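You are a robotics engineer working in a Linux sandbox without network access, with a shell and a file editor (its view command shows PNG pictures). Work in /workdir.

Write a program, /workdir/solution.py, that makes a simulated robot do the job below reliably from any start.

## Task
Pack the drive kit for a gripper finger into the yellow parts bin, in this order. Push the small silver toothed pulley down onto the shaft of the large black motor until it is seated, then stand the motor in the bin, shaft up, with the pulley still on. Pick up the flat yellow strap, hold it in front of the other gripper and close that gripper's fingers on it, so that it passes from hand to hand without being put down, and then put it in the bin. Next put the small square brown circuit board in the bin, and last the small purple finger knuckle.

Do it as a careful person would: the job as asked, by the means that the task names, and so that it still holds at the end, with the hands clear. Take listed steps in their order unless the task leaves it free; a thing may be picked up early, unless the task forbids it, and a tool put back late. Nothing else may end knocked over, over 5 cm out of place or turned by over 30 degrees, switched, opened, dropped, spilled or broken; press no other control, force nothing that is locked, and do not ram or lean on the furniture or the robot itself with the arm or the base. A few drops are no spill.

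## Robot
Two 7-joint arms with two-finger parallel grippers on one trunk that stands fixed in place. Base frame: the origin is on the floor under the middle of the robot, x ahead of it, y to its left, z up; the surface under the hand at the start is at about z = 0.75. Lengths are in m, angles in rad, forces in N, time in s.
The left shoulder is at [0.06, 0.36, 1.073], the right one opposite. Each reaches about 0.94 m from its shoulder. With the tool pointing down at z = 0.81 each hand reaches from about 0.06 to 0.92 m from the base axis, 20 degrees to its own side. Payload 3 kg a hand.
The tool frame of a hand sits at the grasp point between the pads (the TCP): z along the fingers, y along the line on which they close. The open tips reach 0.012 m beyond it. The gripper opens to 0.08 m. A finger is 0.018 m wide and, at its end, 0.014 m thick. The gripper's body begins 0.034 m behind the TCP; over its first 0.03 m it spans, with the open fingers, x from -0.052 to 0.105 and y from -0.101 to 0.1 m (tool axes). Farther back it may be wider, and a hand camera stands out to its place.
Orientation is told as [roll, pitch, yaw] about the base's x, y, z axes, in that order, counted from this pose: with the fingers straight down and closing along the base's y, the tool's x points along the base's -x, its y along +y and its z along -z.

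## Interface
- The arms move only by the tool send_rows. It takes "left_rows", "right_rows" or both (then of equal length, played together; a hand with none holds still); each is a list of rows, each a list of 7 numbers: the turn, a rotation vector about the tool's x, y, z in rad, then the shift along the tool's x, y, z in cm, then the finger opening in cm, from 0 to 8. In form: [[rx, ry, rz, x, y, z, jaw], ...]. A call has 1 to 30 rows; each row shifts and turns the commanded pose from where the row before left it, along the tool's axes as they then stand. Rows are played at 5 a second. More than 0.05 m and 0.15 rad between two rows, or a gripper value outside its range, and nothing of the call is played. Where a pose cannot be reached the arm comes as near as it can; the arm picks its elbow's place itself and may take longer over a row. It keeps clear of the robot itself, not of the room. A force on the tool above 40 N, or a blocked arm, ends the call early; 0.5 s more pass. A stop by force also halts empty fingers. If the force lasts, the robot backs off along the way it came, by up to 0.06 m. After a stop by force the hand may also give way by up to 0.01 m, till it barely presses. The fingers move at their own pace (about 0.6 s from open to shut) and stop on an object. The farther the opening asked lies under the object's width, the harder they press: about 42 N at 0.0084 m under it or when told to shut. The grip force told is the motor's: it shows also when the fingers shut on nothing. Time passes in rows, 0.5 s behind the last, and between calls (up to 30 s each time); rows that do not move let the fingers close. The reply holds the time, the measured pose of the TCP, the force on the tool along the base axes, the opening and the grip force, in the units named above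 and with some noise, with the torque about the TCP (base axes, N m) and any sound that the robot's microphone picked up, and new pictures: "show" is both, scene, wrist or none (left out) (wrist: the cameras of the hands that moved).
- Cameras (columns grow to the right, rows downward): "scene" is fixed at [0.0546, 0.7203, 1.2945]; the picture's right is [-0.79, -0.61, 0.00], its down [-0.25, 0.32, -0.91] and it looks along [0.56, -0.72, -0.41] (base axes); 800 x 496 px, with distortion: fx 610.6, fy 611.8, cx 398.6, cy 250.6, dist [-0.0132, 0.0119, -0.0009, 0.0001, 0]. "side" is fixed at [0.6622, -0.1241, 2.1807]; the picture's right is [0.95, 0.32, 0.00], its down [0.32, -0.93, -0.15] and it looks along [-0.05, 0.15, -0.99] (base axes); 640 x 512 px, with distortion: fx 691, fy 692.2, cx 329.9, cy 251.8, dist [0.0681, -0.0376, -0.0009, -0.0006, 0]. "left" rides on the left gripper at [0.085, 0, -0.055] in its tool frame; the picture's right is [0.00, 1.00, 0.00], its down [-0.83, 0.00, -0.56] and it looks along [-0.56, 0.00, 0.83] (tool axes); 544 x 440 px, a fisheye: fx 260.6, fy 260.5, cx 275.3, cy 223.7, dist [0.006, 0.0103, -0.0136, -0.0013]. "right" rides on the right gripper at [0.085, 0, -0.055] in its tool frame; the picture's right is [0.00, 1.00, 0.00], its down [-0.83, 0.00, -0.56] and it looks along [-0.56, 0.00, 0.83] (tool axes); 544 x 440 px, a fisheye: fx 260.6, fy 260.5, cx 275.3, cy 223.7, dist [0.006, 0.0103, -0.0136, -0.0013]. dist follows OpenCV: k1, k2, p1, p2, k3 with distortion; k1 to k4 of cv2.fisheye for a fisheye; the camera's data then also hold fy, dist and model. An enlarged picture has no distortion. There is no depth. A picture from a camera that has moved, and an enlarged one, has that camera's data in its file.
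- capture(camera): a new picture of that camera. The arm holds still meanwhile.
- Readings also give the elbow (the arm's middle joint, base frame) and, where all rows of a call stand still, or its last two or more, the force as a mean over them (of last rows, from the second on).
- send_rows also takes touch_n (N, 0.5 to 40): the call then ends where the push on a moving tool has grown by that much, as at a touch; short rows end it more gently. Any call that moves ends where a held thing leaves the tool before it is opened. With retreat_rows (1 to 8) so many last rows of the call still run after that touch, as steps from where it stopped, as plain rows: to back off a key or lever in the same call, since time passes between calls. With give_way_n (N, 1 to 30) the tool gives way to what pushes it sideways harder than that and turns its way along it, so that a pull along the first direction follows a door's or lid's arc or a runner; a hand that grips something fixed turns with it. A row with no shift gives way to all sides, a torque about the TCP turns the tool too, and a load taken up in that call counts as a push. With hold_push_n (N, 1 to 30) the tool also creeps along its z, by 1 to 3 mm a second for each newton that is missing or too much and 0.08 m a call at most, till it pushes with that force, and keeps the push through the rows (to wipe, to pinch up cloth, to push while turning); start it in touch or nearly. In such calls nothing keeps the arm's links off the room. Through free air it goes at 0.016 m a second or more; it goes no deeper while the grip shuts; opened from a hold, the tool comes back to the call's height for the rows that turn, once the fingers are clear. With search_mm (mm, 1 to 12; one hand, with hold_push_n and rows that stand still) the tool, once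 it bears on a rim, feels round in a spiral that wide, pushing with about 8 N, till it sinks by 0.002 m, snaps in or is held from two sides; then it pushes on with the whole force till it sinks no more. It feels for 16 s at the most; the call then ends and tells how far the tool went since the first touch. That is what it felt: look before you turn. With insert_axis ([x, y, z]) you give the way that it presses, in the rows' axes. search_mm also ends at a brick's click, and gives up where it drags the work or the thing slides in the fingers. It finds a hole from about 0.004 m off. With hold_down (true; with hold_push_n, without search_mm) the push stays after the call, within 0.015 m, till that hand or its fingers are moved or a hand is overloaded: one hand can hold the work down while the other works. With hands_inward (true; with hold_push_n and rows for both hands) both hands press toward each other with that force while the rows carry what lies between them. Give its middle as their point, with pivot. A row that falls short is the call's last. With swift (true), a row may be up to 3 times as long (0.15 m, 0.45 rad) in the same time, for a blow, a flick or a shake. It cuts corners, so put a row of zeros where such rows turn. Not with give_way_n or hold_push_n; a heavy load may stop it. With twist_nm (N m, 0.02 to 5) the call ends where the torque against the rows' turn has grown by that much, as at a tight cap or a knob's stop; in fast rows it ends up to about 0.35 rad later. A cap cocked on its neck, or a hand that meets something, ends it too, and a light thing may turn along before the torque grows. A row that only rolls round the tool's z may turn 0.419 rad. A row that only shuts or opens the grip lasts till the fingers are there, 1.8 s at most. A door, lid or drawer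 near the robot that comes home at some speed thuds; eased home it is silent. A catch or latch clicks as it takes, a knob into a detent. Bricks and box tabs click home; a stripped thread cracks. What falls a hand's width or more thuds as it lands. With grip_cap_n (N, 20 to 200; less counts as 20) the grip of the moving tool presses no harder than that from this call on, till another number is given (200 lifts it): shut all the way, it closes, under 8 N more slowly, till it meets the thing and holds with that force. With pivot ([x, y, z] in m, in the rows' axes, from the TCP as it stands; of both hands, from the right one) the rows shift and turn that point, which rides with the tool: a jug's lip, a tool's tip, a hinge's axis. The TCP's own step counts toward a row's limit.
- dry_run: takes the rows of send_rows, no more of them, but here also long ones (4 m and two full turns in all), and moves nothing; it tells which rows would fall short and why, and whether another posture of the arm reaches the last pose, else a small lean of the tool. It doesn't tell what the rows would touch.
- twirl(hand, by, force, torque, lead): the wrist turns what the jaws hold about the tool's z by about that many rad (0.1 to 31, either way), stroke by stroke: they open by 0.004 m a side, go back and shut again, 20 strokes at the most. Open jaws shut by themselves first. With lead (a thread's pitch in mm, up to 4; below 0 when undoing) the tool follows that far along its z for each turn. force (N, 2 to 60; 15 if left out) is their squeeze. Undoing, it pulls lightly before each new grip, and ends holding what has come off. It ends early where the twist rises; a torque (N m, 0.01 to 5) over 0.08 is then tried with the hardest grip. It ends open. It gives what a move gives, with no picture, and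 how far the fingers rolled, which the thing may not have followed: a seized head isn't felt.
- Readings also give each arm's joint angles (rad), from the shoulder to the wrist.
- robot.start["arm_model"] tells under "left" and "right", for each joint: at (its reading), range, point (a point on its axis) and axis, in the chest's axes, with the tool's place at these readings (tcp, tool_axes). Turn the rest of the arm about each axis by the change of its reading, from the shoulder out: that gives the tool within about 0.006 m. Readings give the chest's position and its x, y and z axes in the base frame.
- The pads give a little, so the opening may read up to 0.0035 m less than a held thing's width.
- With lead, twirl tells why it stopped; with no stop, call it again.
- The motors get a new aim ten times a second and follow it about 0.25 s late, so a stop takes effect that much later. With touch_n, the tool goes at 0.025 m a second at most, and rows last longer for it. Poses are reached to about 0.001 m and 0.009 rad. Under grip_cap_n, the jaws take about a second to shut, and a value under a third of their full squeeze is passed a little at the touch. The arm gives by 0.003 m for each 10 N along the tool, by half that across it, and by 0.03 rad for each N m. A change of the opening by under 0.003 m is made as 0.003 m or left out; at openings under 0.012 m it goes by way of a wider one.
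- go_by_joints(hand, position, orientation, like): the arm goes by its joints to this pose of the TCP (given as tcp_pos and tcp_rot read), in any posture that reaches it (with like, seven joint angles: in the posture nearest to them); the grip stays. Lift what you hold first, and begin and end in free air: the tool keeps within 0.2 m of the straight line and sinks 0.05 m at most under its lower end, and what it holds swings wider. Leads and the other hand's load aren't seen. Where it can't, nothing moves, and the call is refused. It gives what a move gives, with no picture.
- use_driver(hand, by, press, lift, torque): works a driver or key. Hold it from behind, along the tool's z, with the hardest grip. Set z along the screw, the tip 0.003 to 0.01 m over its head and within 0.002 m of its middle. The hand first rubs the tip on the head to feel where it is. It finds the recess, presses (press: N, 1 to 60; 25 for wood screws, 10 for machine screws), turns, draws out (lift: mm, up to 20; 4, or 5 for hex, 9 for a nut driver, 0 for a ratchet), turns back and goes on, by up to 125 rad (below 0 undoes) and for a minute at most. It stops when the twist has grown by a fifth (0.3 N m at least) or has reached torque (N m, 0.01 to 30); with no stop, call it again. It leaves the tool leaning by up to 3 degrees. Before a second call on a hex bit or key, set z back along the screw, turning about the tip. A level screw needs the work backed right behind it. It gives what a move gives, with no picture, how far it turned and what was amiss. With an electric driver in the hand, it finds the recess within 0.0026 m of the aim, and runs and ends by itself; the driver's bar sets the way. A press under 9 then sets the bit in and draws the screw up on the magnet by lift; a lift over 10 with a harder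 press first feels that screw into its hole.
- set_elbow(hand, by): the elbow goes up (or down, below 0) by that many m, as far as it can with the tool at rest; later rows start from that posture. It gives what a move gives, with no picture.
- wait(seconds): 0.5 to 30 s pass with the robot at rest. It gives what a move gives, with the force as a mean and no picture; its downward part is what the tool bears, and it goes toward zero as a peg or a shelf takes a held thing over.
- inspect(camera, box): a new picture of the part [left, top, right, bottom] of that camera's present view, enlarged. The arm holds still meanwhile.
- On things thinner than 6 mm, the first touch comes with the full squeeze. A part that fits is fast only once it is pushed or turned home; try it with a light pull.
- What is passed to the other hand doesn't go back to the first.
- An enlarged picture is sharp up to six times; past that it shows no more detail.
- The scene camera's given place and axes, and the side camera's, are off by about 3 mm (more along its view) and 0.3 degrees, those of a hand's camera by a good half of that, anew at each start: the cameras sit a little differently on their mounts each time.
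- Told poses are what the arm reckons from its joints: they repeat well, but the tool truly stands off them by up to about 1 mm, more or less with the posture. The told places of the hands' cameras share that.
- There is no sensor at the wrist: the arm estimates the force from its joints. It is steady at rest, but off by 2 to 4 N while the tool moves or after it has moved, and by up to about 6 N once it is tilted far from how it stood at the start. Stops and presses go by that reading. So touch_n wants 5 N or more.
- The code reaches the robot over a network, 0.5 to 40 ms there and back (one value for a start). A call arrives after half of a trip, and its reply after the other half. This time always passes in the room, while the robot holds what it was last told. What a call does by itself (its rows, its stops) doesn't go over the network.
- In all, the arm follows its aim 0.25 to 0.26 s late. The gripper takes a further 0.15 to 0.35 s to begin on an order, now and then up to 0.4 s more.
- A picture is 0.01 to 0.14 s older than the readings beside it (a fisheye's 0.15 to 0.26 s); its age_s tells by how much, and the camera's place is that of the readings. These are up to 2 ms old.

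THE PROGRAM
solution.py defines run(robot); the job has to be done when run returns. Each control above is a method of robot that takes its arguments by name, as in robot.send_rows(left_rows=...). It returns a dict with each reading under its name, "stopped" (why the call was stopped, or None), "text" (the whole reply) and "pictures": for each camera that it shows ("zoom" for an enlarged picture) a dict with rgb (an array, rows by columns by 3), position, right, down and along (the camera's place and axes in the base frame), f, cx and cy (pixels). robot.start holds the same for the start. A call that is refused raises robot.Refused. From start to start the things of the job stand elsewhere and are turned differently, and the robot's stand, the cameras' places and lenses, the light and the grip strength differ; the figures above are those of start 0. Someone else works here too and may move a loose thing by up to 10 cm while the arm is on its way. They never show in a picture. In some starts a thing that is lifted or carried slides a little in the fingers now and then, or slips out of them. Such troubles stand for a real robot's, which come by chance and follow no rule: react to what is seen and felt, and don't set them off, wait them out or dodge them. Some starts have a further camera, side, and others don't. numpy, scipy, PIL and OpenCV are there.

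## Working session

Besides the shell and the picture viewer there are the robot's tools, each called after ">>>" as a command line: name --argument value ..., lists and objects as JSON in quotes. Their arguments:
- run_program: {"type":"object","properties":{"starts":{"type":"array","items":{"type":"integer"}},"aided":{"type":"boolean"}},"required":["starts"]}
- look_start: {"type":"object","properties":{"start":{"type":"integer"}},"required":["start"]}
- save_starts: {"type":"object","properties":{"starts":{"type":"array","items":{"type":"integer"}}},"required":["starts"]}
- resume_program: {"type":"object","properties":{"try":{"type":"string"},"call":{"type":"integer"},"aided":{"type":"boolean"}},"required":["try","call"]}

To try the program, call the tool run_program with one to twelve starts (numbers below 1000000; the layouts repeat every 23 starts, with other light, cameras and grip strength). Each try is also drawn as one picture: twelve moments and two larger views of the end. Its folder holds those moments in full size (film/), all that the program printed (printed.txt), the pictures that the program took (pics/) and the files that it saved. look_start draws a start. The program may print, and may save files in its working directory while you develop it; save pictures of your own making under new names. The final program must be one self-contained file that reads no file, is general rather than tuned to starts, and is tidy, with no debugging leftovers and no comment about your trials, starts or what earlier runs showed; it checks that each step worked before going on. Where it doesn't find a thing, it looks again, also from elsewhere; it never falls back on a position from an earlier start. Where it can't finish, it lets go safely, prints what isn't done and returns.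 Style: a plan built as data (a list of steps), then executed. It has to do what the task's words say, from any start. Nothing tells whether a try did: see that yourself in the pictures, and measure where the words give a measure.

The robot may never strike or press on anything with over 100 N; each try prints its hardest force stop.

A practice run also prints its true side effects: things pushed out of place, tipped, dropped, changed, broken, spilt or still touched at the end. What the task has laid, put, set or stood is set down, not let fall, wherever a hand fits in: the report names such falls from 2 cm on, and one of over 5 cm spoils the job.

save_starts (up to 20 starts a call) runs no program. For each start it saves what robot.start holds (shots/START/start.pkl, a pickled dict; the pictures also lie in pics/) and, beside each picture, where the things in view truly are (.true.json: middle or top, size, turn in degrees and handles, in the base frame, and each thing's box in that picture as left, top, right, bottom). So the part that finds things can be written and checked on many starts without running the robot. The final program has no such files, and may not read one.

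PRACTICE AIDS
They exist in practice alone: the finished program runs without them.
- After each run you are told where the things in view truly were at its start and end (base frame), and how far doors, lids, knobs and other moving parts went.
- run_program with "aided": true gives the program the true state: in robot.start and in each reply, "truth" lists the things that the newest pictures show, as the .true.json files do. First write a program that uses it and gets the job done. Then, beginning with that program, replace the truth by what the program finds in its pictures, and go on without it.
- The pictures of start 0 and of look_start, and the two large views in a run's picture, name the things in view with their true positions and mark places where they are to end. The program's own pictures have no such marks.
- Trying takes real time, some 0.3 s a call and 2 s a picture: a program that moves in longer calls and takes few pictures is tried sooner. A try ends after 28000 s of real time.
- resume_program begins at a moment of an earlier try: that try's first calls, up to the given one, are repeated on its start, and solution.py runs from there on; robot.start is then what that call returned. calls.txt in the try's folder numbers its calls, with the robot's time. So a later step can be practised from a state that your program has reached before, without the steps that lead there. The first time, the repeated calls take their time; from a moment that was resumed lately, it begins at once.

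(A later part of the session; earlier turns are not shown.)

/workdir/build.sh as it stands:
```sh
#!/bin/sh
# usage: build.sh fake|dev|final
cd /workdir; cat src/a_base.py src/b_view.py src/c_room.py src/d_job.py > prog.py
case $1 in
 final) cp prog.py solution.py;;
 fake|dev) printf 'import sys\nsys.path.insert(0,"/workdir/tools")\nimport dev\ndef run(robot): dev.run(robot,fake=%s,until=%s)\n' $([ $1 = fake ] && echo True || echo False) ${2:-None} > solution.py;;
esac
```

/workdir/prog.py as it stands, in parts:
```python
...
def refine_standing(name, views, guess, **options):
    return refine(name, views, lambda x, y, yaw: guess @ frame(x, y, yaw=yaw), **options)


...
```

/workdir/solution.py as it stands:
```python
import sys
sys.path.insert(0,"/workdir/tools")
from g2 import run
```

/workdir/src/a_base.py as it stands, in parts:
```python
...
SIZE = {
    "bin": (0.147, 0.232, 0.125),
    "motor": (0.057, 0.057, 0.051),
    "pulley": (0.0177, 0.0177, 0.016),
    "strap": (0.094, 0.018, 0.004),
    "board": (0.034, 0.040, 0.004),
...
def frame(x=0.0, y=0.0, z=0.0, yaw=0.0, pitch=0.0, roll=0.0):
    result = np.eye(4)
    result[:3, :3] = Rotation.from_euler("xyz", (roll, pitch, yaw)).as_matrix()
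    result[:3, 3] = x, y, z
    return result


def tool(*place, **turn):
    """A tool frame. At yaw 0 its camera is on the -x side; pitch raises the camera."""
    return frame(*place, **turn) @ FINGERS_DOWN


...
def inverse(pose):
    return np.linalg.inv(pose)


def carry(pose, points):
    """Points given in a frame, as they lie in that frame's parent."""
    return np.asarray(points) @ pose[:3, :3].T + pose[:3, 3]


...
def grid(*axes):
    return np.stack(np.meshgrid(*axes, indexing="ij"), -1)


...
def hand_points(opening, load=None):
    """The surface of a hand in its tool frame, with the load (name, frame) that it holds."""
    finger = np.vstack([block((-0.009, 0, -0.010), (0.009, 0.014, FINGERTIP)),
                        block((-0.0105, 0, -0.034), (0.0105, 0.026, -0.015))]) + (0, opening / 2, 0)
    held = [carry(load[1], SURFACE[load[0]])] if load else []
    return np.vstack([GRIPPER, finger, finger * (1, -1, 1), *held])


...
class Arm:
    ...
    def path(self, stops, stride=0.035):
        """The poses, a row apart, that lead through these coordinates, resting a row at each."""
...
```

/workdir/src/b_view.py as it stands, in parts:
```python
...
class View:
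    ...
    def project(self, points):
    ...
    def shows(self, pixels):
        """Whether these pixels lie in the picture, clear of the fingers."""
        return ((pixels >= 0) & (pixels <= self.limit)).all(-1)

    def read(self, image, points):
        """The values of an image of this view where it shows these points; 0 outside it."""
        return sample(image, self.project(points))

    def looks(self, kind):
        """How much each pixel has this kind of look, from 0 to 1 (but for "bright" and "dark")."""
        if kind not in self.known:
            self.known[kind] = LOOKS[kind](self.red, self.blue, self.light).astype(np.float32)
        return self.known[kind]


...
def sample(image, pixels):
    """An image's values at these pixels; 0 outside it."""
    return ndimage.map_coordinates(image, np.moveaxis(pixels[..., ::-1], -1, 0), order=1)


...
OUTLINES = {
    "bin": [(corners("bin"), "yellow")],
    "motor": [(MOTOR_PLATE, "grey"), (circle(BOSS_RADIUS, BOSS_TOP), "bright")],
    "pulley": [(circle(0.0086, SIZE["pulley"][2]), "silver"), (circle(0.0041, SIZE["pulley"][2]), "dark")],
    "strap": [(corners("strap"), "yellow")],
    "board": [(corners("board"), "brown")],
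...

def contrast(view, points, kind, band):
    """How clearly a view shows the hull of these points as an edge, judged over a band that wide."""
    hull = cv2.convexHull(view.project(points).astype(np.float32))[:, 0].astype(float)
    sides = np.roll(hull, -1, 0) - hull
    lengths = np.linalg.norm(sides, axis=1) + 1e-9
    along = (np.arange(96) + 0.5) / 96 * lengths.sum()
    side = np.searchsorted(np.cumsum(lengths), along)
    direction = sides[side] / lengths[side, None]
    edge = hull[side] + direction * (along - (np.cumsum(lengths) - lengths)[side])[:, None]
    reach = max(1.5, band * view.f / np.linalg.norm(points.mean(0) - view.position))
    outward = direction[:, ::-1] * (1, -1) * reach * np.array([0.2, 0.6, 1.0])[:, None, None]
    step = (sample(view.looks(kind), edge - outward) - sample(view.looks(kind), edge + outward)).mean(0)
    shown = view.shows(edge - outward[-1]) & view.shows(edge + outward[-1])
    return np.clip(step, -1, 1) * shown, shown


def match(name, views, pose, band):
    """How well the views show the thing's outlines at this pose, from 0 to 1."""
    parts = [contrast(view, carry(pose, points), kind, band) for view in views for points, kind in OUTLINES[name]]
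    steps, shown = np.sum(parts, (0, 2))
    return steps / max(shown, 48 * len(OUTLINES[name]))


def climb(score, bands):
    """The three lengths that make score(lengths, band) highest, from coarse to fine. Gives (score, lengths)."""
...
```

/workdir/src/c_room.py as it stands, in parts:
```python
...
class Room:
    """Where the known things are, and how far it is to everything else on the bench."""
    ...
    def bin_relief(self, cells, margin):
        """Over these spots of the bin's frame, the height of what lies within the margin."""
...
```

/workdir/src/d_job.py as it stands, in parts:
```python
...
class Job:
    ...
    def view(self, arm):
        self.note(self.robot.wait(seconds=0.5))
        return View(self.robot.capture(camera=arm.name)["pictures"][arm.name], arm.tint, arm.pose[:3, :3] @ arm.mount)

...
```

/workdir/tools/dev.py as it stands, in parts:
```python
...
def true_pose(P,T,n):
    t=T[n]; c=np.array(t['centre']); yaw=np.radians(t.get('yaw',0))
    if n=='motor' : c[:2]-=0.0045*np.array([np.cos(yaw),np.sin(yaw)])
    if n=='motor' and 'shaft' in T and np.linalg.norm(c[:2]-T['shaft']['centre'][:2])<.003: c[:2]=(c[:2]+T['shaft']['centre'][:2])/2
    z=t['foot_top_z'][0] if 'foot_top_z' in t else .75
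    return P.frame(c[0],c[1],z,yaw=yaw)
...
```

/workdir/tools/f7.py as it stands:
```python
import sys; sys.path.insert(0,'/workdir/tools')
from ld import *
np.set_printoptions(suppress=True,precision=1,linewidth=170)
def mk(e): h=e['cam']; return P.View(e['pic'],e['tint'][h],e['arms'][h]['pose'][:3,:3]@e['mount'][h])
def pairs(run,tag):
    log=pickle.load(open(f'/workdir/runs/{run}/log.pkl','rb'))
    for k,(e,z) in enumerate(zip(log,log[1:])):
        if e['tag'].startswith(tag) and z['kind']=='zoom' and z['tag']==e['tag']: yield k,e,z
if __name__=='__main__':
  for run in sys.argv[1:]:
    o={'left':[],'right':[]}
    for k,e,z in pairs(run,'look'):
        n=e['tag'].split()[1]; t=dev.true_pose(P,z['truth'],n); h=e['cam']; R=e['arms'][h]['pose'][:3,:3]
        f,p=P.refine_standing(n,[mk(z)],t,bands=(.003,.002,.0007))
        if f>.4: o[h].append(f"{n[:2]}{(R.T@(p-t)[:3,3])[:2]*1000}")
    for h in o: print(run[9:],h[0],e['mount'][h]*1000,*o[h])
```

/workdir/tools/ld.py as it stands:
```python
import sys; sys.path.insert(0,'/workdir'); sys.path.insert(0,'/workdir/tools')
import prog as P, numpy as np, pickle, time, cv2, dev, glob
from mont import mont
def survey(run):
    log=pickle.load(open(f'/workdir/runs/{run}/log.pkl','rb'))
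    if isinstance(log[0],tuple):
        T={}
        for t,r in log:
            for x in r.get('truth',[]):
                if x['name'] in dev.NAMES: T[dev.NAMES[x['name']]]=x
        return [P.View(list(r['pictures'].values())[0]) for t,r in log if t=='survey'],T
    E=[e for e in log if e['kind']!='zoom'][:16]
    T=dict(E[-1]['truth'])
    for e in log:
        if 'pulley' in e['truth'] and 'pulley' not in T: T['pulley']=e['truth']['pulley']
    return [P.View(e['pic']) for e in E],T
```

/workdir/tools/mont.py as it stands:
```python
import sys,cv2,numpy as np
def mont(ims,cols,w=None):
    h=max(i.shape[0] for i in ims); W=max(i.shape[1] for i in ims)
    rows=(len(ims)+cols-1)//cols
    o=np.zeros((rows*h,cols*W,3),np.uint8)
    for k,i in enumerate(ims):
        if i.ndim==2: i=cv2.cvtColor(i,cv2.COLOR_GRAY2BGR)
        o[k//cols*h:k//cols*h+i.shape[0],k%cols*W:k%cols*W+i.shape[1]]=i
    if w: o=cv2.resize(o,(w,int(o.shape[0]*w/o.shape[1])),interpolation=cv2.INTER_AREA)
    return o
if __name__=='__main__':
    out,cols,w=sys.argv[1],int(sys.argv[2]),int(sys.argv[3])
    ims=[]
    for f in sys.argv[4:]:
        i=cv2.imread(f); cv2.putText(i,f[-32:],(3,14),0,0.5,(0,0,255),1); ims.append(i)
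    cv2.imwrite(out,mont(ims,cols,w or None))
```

```bash
cd /workdir; cat > tools/p1.py <<'E'
import sys; sys.path.insert(0,'/workdir/tools')
from ld import *
import itertools
room=P.Room(); room.things['bin']=P.frame()
cells=P.grid(np.arange(-.25,.25,.001),np.arange(-.25,.25,.001),[0.])
spots=P.grid(np.arange(-.06,.03,.003),np.arange(-.09,.02,.004),[0.]).reshape(-1,3)
for label,opening,c in(('board',.043,(-.011,0,.0058)),('knuckle',.023,(0,0,.008))):
  S=P.hand_points(opening); S=S[S[:,2]>-.17]
  for motor in((-.03,-.012),(.03,-.012),(.034,-.004)):
    room.things['motor']=P.frame(*motor,.004)
    for margin in(.008,.005):
        relief=room.bin_relief(cells,margin); best=[]
        for pitch,roll in itertools.product(range(0,37,6),range(-20,21,5)):
            T=P.tool(pitch=np.radians(pitch),roll=np.radians(roll)); pts=P.carry(T,S)
            idx=((spots[:,None,:2]+pts[:,:2]+.25)/.001).round().astype(int)
            z=(relief[idx[...,0],idx[...,1],0]-pts[:,2]).max(1)+P.carry(T,c)[2]-.004-(.002 if label=='board' else .006); i=z.argmin(); best.append((round(z[i]*1000),pitch,roll,*np.round(spots[i,:2]*1000).astype(int).tolist()))
        print(label,motor,margin,sorted(best)[:3])
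E
time python tools/p1.py
```

```text
board (-0.03, -0.012) 0.008 [(53, 6, 15, -3, -50), (54, 6, 10, 0, -54), (55, 6, 5, 0, -66)]
board (-0.03, -0.012) 0.005 [(52, 0, 15, -6, -54), (52, 6, 15, -6, -54), (52, 12, 15, -6, -54)]
board (0.03, -0.012) 0.008 [(25, 12, -10, -42, -58), (25, 18, -10, -48, -58), (27, 12, -5, -42, -54)]
board (0.03, -0.012) 0.005 [(22, 18, -15, -48, -62), (23, 12, -10, -45, -62), (24, 18, -10, -51, -54)]
board (0.034, -0.004) 0.008 [(23, 18, -15, -45, -58), (23, 18, -10, -48, -46), (25, 12, -10, -42, -58)]
board (0.034, -0.004) 0.005 [(20, 18, -10, -51, -30), (22, 18, -15, -48, -62), (23, 12, -10, -45, -62)]
knuckle (-0.03, -0.012) 0.008 [(40, 0, -5, -27, -74), (41, 6, -5, -33, -74), (41, 12, -15, -9, -74)]
knuckle (-0.03, -0.012) 0.005 [(36, 0, -10, -30, -74), (37, 6, -10, -33, -74), (39, 0, -5, -30, -74)]
knuckle (0.03, -0.012) 0.008 [(21, 12, -10, -42, -66), (21, 18, -15, -45, -70), (23, 12, -15, -42, -70)]
knuckle (0.03, -0.012) 0.005 [(20, 12, -10, -45, -62), (20, 18, -15, -48, -66), (21, 18, -10, -51, -54)]
knuckle (0.034, -0.004) 0.008 [(20, 18, -15, -45, -62), (20, 18, -10, -48, -46), (21, 12, -10, -42, -66)]
knuckle (0.034, -0.004) 0.005 [(18, 18, -10, -51, -30), (20, 12, -10, -45, -62), (20, 12, -5, -45, -18)]
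real	0m36.088s
user	0m30.109s
sys	0m6.090s
```

```bash
cd /workdir; python - <<'E'
s=open('src/b_view.py').read()
old=s[s.index('def contrast('):s.index('def match(')]
new='''def contrast(view, points, kind, band):
    """How clearly a view shows the hull of these points as an edge, judged over a band that wide.

    The inside should have this kind of look; without a kind, any change of colour counts.
    """
    hull = cv2.convexHull(view.project(points).astype(np.float32))[:, 0].astype(float)
    sides = np.roll(hull, -1, 0) - hull
    lengths = np.linalg.norm(sides, axis=1) + 1e-9
    along = (np.arange(96) + 0.5) / 96 * lengths.sum()
    side = np.searchsorted(np.cumsum(lengths), along)
    direction = sides[side] / lengths[side, None]
    edge = hull[side] + direction * (along - (np.cumsum(lengths) - lengths)[side])[:, None]
    reach = max(1.5, band * view.f / np.linalg.norm(points.mean(0) - view.position))
    outward = direction[:, ::-1] * (1, -1) * reach * np.array([0.2, 0.6, 1.0])[:, None, None]
    images = [view.looks(kind)] if kind else [view.light, view.red, view.blue]
    steps = np.array([(sample(image, edge - outward) - sample(image, edge + outward)).mean(0) for image in images])
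    step = steps[0] if kind else np.tanh(np.linalg.norm(steps.T * (2, 4, 3), axis=1))
    shown = view.shows(edge - outward[-1]) & view.shows(edge + outward[-1])
    return np.clip(step, -1, 1) * shown, shown


'''
s=s.replace(old,new)
open('src/b_view.py','w').write(s)
E
./build.sh fake; cat > tools/f8.py <<'E'
import sys; sys.path.insert(0,'/workdir/tools')
from f7 import *
from scipy import optimize
c=P.circle
def rect(x,y,zs): return P.grid((-x,x),(-y,y),zs).reshape(-1,3)
EDGES={'pulley':[c(.00885,.016),c(.0042,.016)],'motor':[P.MOTOR_PLATE-(0,0,.0015),c(.00885,.068)],
 'strap':[rect(.047,.009,(0,.004))],'board':[rect(.017,.020,(.0022,.004))],'knuckle':[P.OUTLINES['knuckle'][0][0],c(.0037,.012,.009),c(.0037,.012,-.009)]}
def fit(n,v,pose,held,wx=0):
    piv=P.frame(z=.008)
    H=lambda u:piv@P.frame(u[0],0,u[1],pitch=u[2]/.02)@P.inverse(piv)@held
    sc=lambda u,band:np.mean([P.contrast(v,P.carry(pose@H(u),p),None,band)[0].mean() for p in EDGES[n]])-wx*(u[0]/.001)**2
    G=P.grid((-.0015,0,.0015),np.arange(-.002,.0061,.001),np.arange(-.002,.0021,.001)).reshape(-1,3)
    s=[sc(u,.001) for u in G]; R=[]
    for i in np.argsort(s)[-3:]:
        f,u=P.climb(lambda u,b:sc(u+G[i],b),(.001,.0004)); R.append((f,u+G[i]))
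    f,u=max(R,key=lambda r:r[0]); return f,H(u),u
if __name__=='__main__':
  ims=[]; E={}
  for run in sys.argv[2:]:
    for k,e,z in pairs(run,'load'):
        n=e['tag'].split()[1]; h=e['cam']
        if n not in sys.argv[1] or not e['arms'][h]['load']: continue
        pose=e['arms'][h]['pose']; held=e['arms'][h]['load'][1]; t=z['truth'][n]; v=mk(z); mid=(0,0,P.SIZE[n][2]/2); cc=np.array(t['centre'])
        if n=='motor': cc=P.carry(dev.true_pose(P,z['truth'],n),mid)
        tr=P.carry(P.inverse(pose),cc)
        f,H,u=fit(n,v,pose,held,.002); err=(P.carry(H,mid)-tr)*1000; tilt=np.degrees(np.arccos((pose@H)[2,2]))
        E.setdefault(n,[]).append((err[0],err[2],tilt-t.get('tilt',0),f))
        im=z['pic']['rgb'][...,::-1].copy()
        for p in EDGES[n]: cv2.polylines(im,[cv2.convexHull(v.project(P.carry(pose@H,p)).astype(np.int32))],True,(0,255,0),1)
        cv2.putText(im,f'{run[9:]} {err[0]:.1f} {err[2]:.1f} {tilt-t.get("tilt",0):.0f} {f:.2f}',(5,30),0,1,(0,0,255),2); ims.append((-abs(err[[0,2]]).max(),im))
  for n,a in E.items(): a=np.array(a); print(n,len(a),'mean',a.mean(0),'sd',a.std(0),'max',abs(a).max(0),'minfit %.2f'%a[:,3].min())
  ims.sort(key=lambda i:i[0]); cv2.imwrite('v/a.png',mont([i[1] for i in ims[:10]],5,1700))
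E
time python tools/f8.py pulley,motor,strap,board,knuckle 013_start{46,49,52,54,55,61,63,68}
```

```text
pulley 16 mean [ 0.3 -0.2  0.8  0.6] sd [2.3 1.4 0.6 0.2] max [5.3 3.  2.  0.9] minfit 0.35
motor 19 mean [ 2.2 -0.4  1.4  0.5] sd [1.5 1.1 1.6 0.1] max [4.6 2.3 5.2 0.7] minfit 0.33
strap 24 mean [ -0.3   0.1 -42.8   0.6] sd [ 2.   2.9 62.6  0.1] max [  3.8   6.6 139.5   0.8] minfit 0.39
board 18 mean [-0.4  0.4  0.5  0.8] sd [1.2 1.2 1.2 0.1] max [2.3 2.7 4.  0.8] minfit 0.63
knuckle 14 mean [-1.3  0.5  0.5  0.7] sd [1.4 0.7 0.8 0.2] max [3.2 1.6 2.  0.9] minfit 0.45
real	0m19.778s
user	0m18.587s
sys	0m0.432s
```

View /workdir/v/a.png

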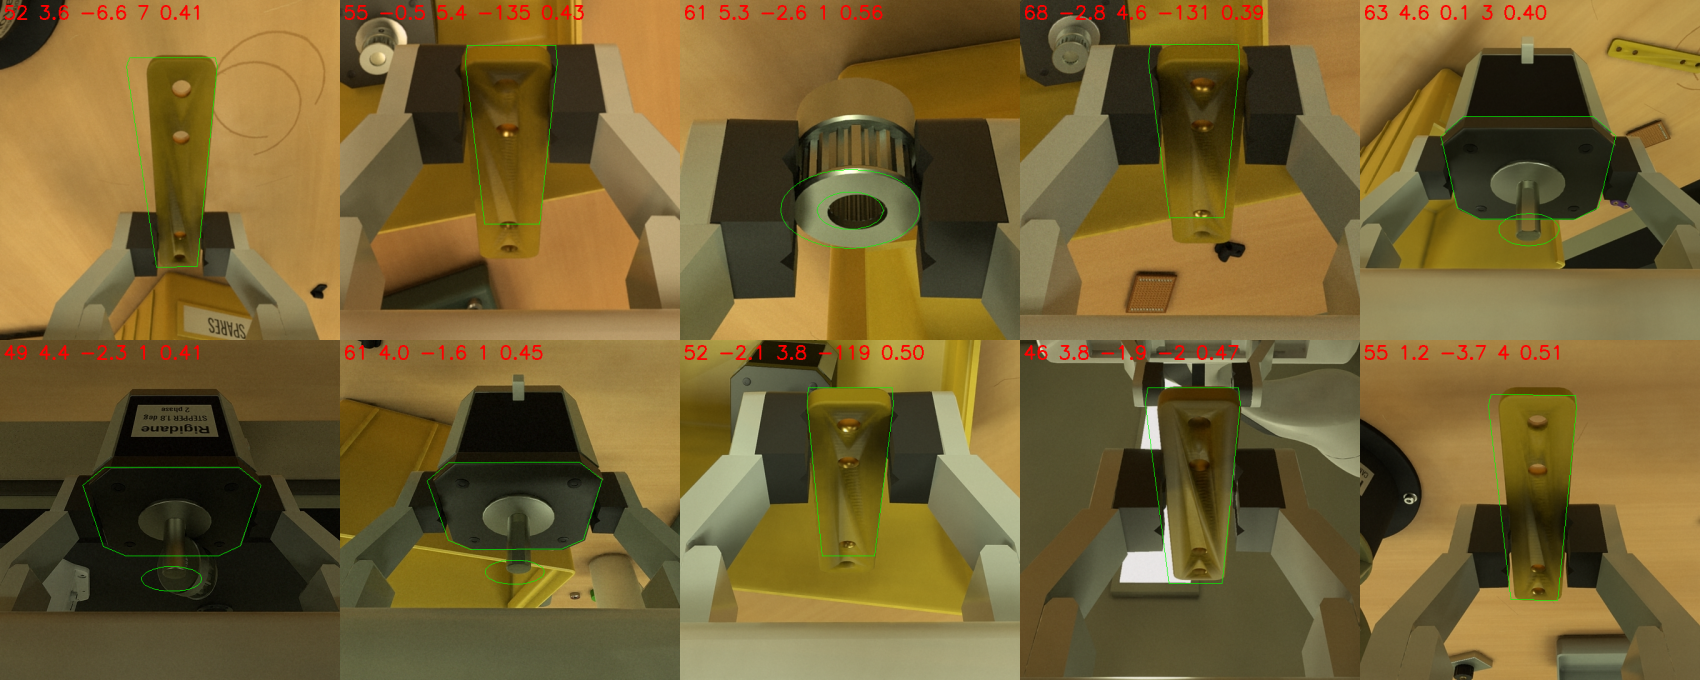

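```bash
cd /workdir; cat > tools/f9.py <<'E'
import sys; sys.path.insert(0,'/workdir/tools')
from f7 import *
ims=[]
for run in('013_start46','013_start55'):
  for k,e,z in pairs(run,'look'):
    n=e['tag'].split()[1]
    if n in('strap','knuckle','pulley'):
        v=mk(z); f,p=P.refine_standing(n,[v],dev.true_pose(P,z['truth'],n),bands=(.003,.002,.0007))
        L=.05 if n=='strap' else .02
        g=P.grid(np.arange(-.012,.012,.0001),np.arange(-L,L,.0001),[P.SIZE[n][2]])[:,:,0][...,[1,0,2]]
        px=v.project(P.carry(p,g)).astype(np.float32); im=cv2.remap(z['pic']['rgb'][...,::-1].copy(),px[...,0],px[...,1],cv2.INTER_CUBIC)
        for x in range(0,im.shape[1],50): cv2.line(im,(x,0),(x,15 if x%100 else 30),(0,0,255),1)
        ims.append(im)
S=[i for i in ims if i.shape[1]>900]; O=[i for i in ims if i.shape[1]<900]
cv2.imwrite('v/a.png',mont(S+[np.hstack(O[:3])[:,:1200],np.hstack(O[3:])],1))
E
python tools/f9.py
```

```text
(no output)
```

View /workdir/v/a.png

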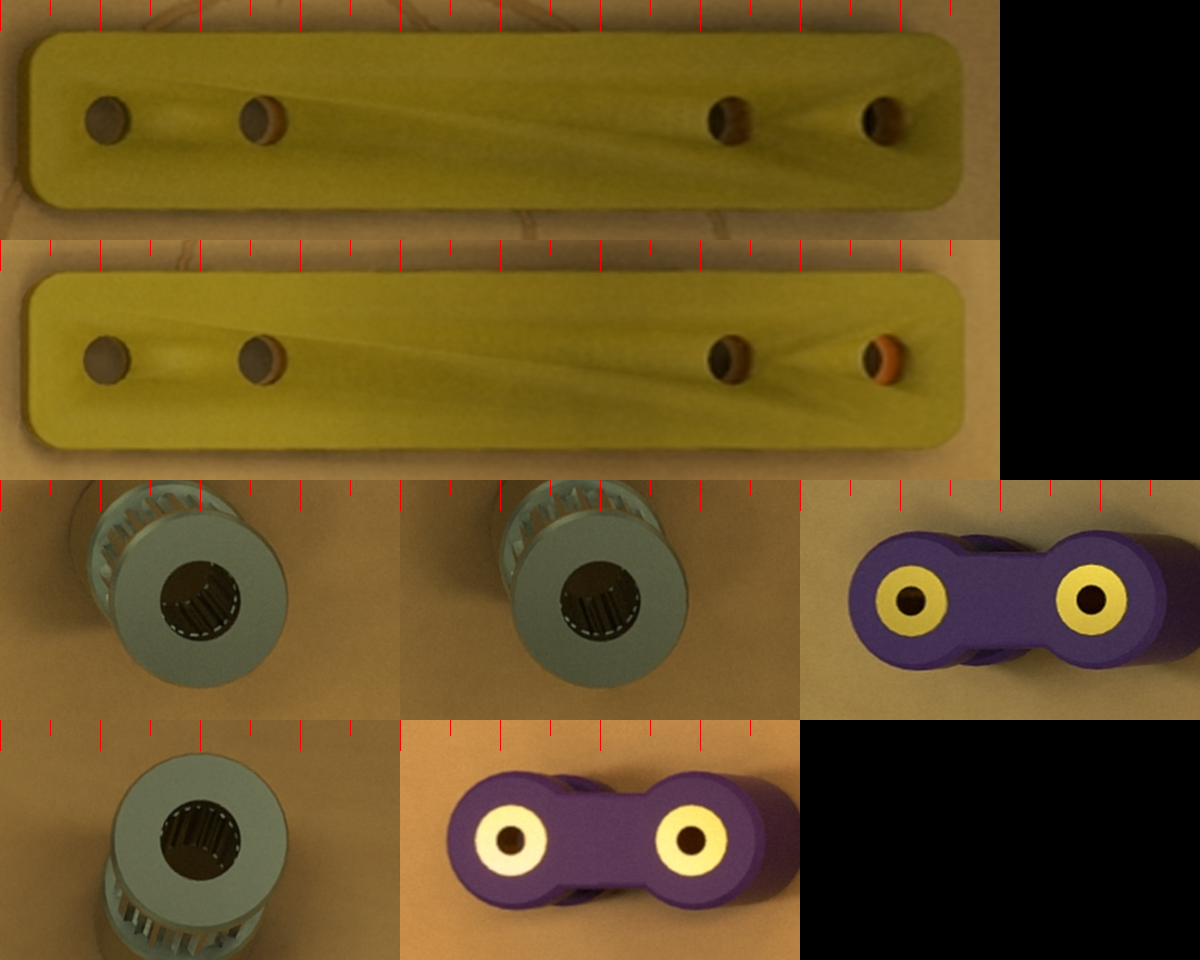

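```bash
cd /workdir && ls -la . src tools && cat build.sh && wc -l src/* tools/*
```

```text
.:
total 108
drwxr-xr-x 10 agent agent  4096 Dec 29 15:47 .
drwxr-xr-x 22 root  root   4096 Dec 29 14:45 ..
drwxr-xr-x  2 agent agent  4096 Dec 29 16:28 __pycache__
-rwxr-xr-x  1 agent agent   376 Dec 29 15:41 build.sh
drwxr-xr-x  2 agent agent  4096 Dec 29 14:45 pics
-rw-r--r--  1 agent agent 55947 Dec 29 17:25 prog.py
drwxr-xr-x 31 agent agent  4096 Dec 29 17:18 runs
drwxr-xr-x 42 agent agent  4096 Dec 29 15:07 shots
-rw-r--r--  1 agent agent   110 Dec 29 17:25 solution.py
drwxr-xr-x  2 agent agent  4096 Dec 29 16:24 src
drwxr-xr-x  3 agent agent  4096 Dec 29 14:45 start0
drwxr-xr-x  3 agent agent  4096 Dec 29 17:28 tools
drwxr-xr-x  2 agent agent  4096 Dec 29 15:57 v

src:
total 72
drwxr-xr-x  2 agent agent  4096 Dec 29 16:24 .
drwxr-xr-x 10 agent agent  4096 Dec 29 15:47 ..
-rw-r--r--  1 agent agent 12319 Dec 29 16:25 a_base.py
-rw-r--r--  1 agent agent 11466 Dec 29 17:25 b_view.py
-rw-r--r--  1 agent agent 13135 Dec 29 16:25 c_room.py
-rw-r--r--  1 agent agent 19027 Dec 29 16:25 d_job.py

tools:
total 168
drwxr-xr-x  3 agent agent 4096 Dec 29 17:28 .
drwxr-xr-x 10 agent agent 4096 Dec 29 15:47 ..
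drwxr-xr-x  2 agent agent 4096 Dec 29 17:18 __pycache__
-rw-r--r--  1 agent agent  871 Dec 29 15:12 a1.py
-rw-r--r--  1 agent agent  769 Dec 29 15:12 a2.py
-rw-r--r--  1 agent agent 2084 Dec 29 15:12 a3.py
-rw-r--r--  1 agent agent 1215 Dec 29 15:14 a4.py
-rw-r--r--  1 agent agent 1864 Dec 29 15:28 c1.py
-rw-r--r--  1 agent agent 2466 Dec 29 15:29 c2.py
-rw-r--r--  1 agent agent 5625 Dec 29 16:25 dev.py
-rw-r--r--  1 agent agent 1155 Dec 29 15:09 e1.py
-rw-r--r--  1 agent agent 4508 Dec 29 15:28 explib.py
-rw-r--r--  1 agent agent  679 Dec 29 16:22 f1.py
-rw-r--r--  1 agent agent 1568 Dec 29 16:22 f2.py
-rw-r--r--  1 agent agent  926 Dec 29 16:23 f3.py
-rw-r--r--  1 agent agent  709 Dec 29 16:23 f4.py
-rw-r--r--  1 agent agent 1547 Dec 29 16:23 f5.py
-rw-r--r--  1 agent agent 1301 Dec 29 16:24 f6.py
-rw-r--r--  1 agent agent  873 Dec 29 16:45 f7.py
-rw-r--r--  1 agent agent 2179 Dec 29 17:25 f8.py
-rw-r--r--  1 agent agent  865 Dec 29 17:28 f9.py
-rw-r--r--  1 agent agent 2893 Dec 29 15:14 fit.py
-rw-r--r--  1 agent agent  789 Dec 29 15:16 fit2.py
-rw-r--r--  1 agent agent  763 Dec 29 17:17 fl.py
-rw-r--r--  1 agent agent 1235 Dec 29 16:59 g1.py
-rw-r--r--  1 agent agent 1567 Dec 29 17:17 g2.py
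-rw-r--r--  1 agent agent  736 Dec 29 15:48 ld.py
-rw-r--r--  1 agent agent 5038 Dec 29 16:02 mock.py
-rw-r--r--  1 agent agent  719 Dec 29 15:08 mont.py
-rw-r--r--  1 agent agent  648 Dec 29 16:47 mv.py
-rw-r--r--  1 agent agent 1108 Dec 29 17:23 p1.py
-rw-r--r--  1 agent agent  698 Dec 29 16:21 show.py
-rw-r--r--  1 agent agent  772 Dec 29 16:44 sl.py
-rw-r--r--  1 agent agent 1303 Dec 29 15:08 summ.py
-rw-r--r--  1 agent agent 1957 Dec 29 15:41 t1.py
-rw-r--r--  1 agent agent 1265 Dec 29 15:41 t2.py
-rw-r--r--  1 agent agent  830 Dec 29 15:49 t3.py
-rw-r--r--  1 agent agent 1224 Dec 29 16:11 t4.py
-rw-r--r--  1 agent agent  823 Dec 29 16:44 tr.py
#!/bin/sh
# usage: build.sh fake|dev|final
cd /workdir; cat src/a_base.py src/b_view.py src/c_room.py src/d_job.py > prog.py
case $1 in
 final) cp prog.py solution.py;;
 fake|dev) printf 'import sys\nsys.path.insert(0,"/workdir/tools")\nimport dev\ndef run(robot): dev.run(robot,fake=%s,until=%s)\n' $([ $1 = fake ] && echo True || echo False) ${2:-None} > solution.py;;
esac
    269 src/a_base.py
    218 src/b_view.py
    247 src/c_room.py
    389 src/d_job.py
      0 tools/__pycache__
     17 tools/a1.py
     15 tools/a2.py
     23 tools/a3.py
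     19 tools/a4.py
     29 tools/c1.py
     38 tools/c2.py
     82 tools/dev.py
     25 tools/e1.py
     75 tools/explib.py
     11 tools/f1.py
     28 tools/f2.py
     14 tools/f3.py
     10 tools/f4.py
     20 tools/f5.py
     17 tools/f6.py
     16 tools/f7.py
     32 tools/f8.py
     15 tools/f9.py
     44 tools/fit.py
     13 tools/fit2.py
     11 tools/fl.py
     19 tools/g1.py
     20 tools/g2.py
     16 tools/ld.py
     83 tools/mock.py
     16 tools/mont.py
     11 tools/mv.py
     17 tools/p1.py
     10 tools/show.py
     14 tools/sl.py
     22 tools/summ.py
     35 tools/t1.py
     21 tools/t2.py
     18 tools/t3.py
     18 tools/t4.py
     12 tools/tr.py
   2009 totalwc: tools/__pycache__: Is a directory
```

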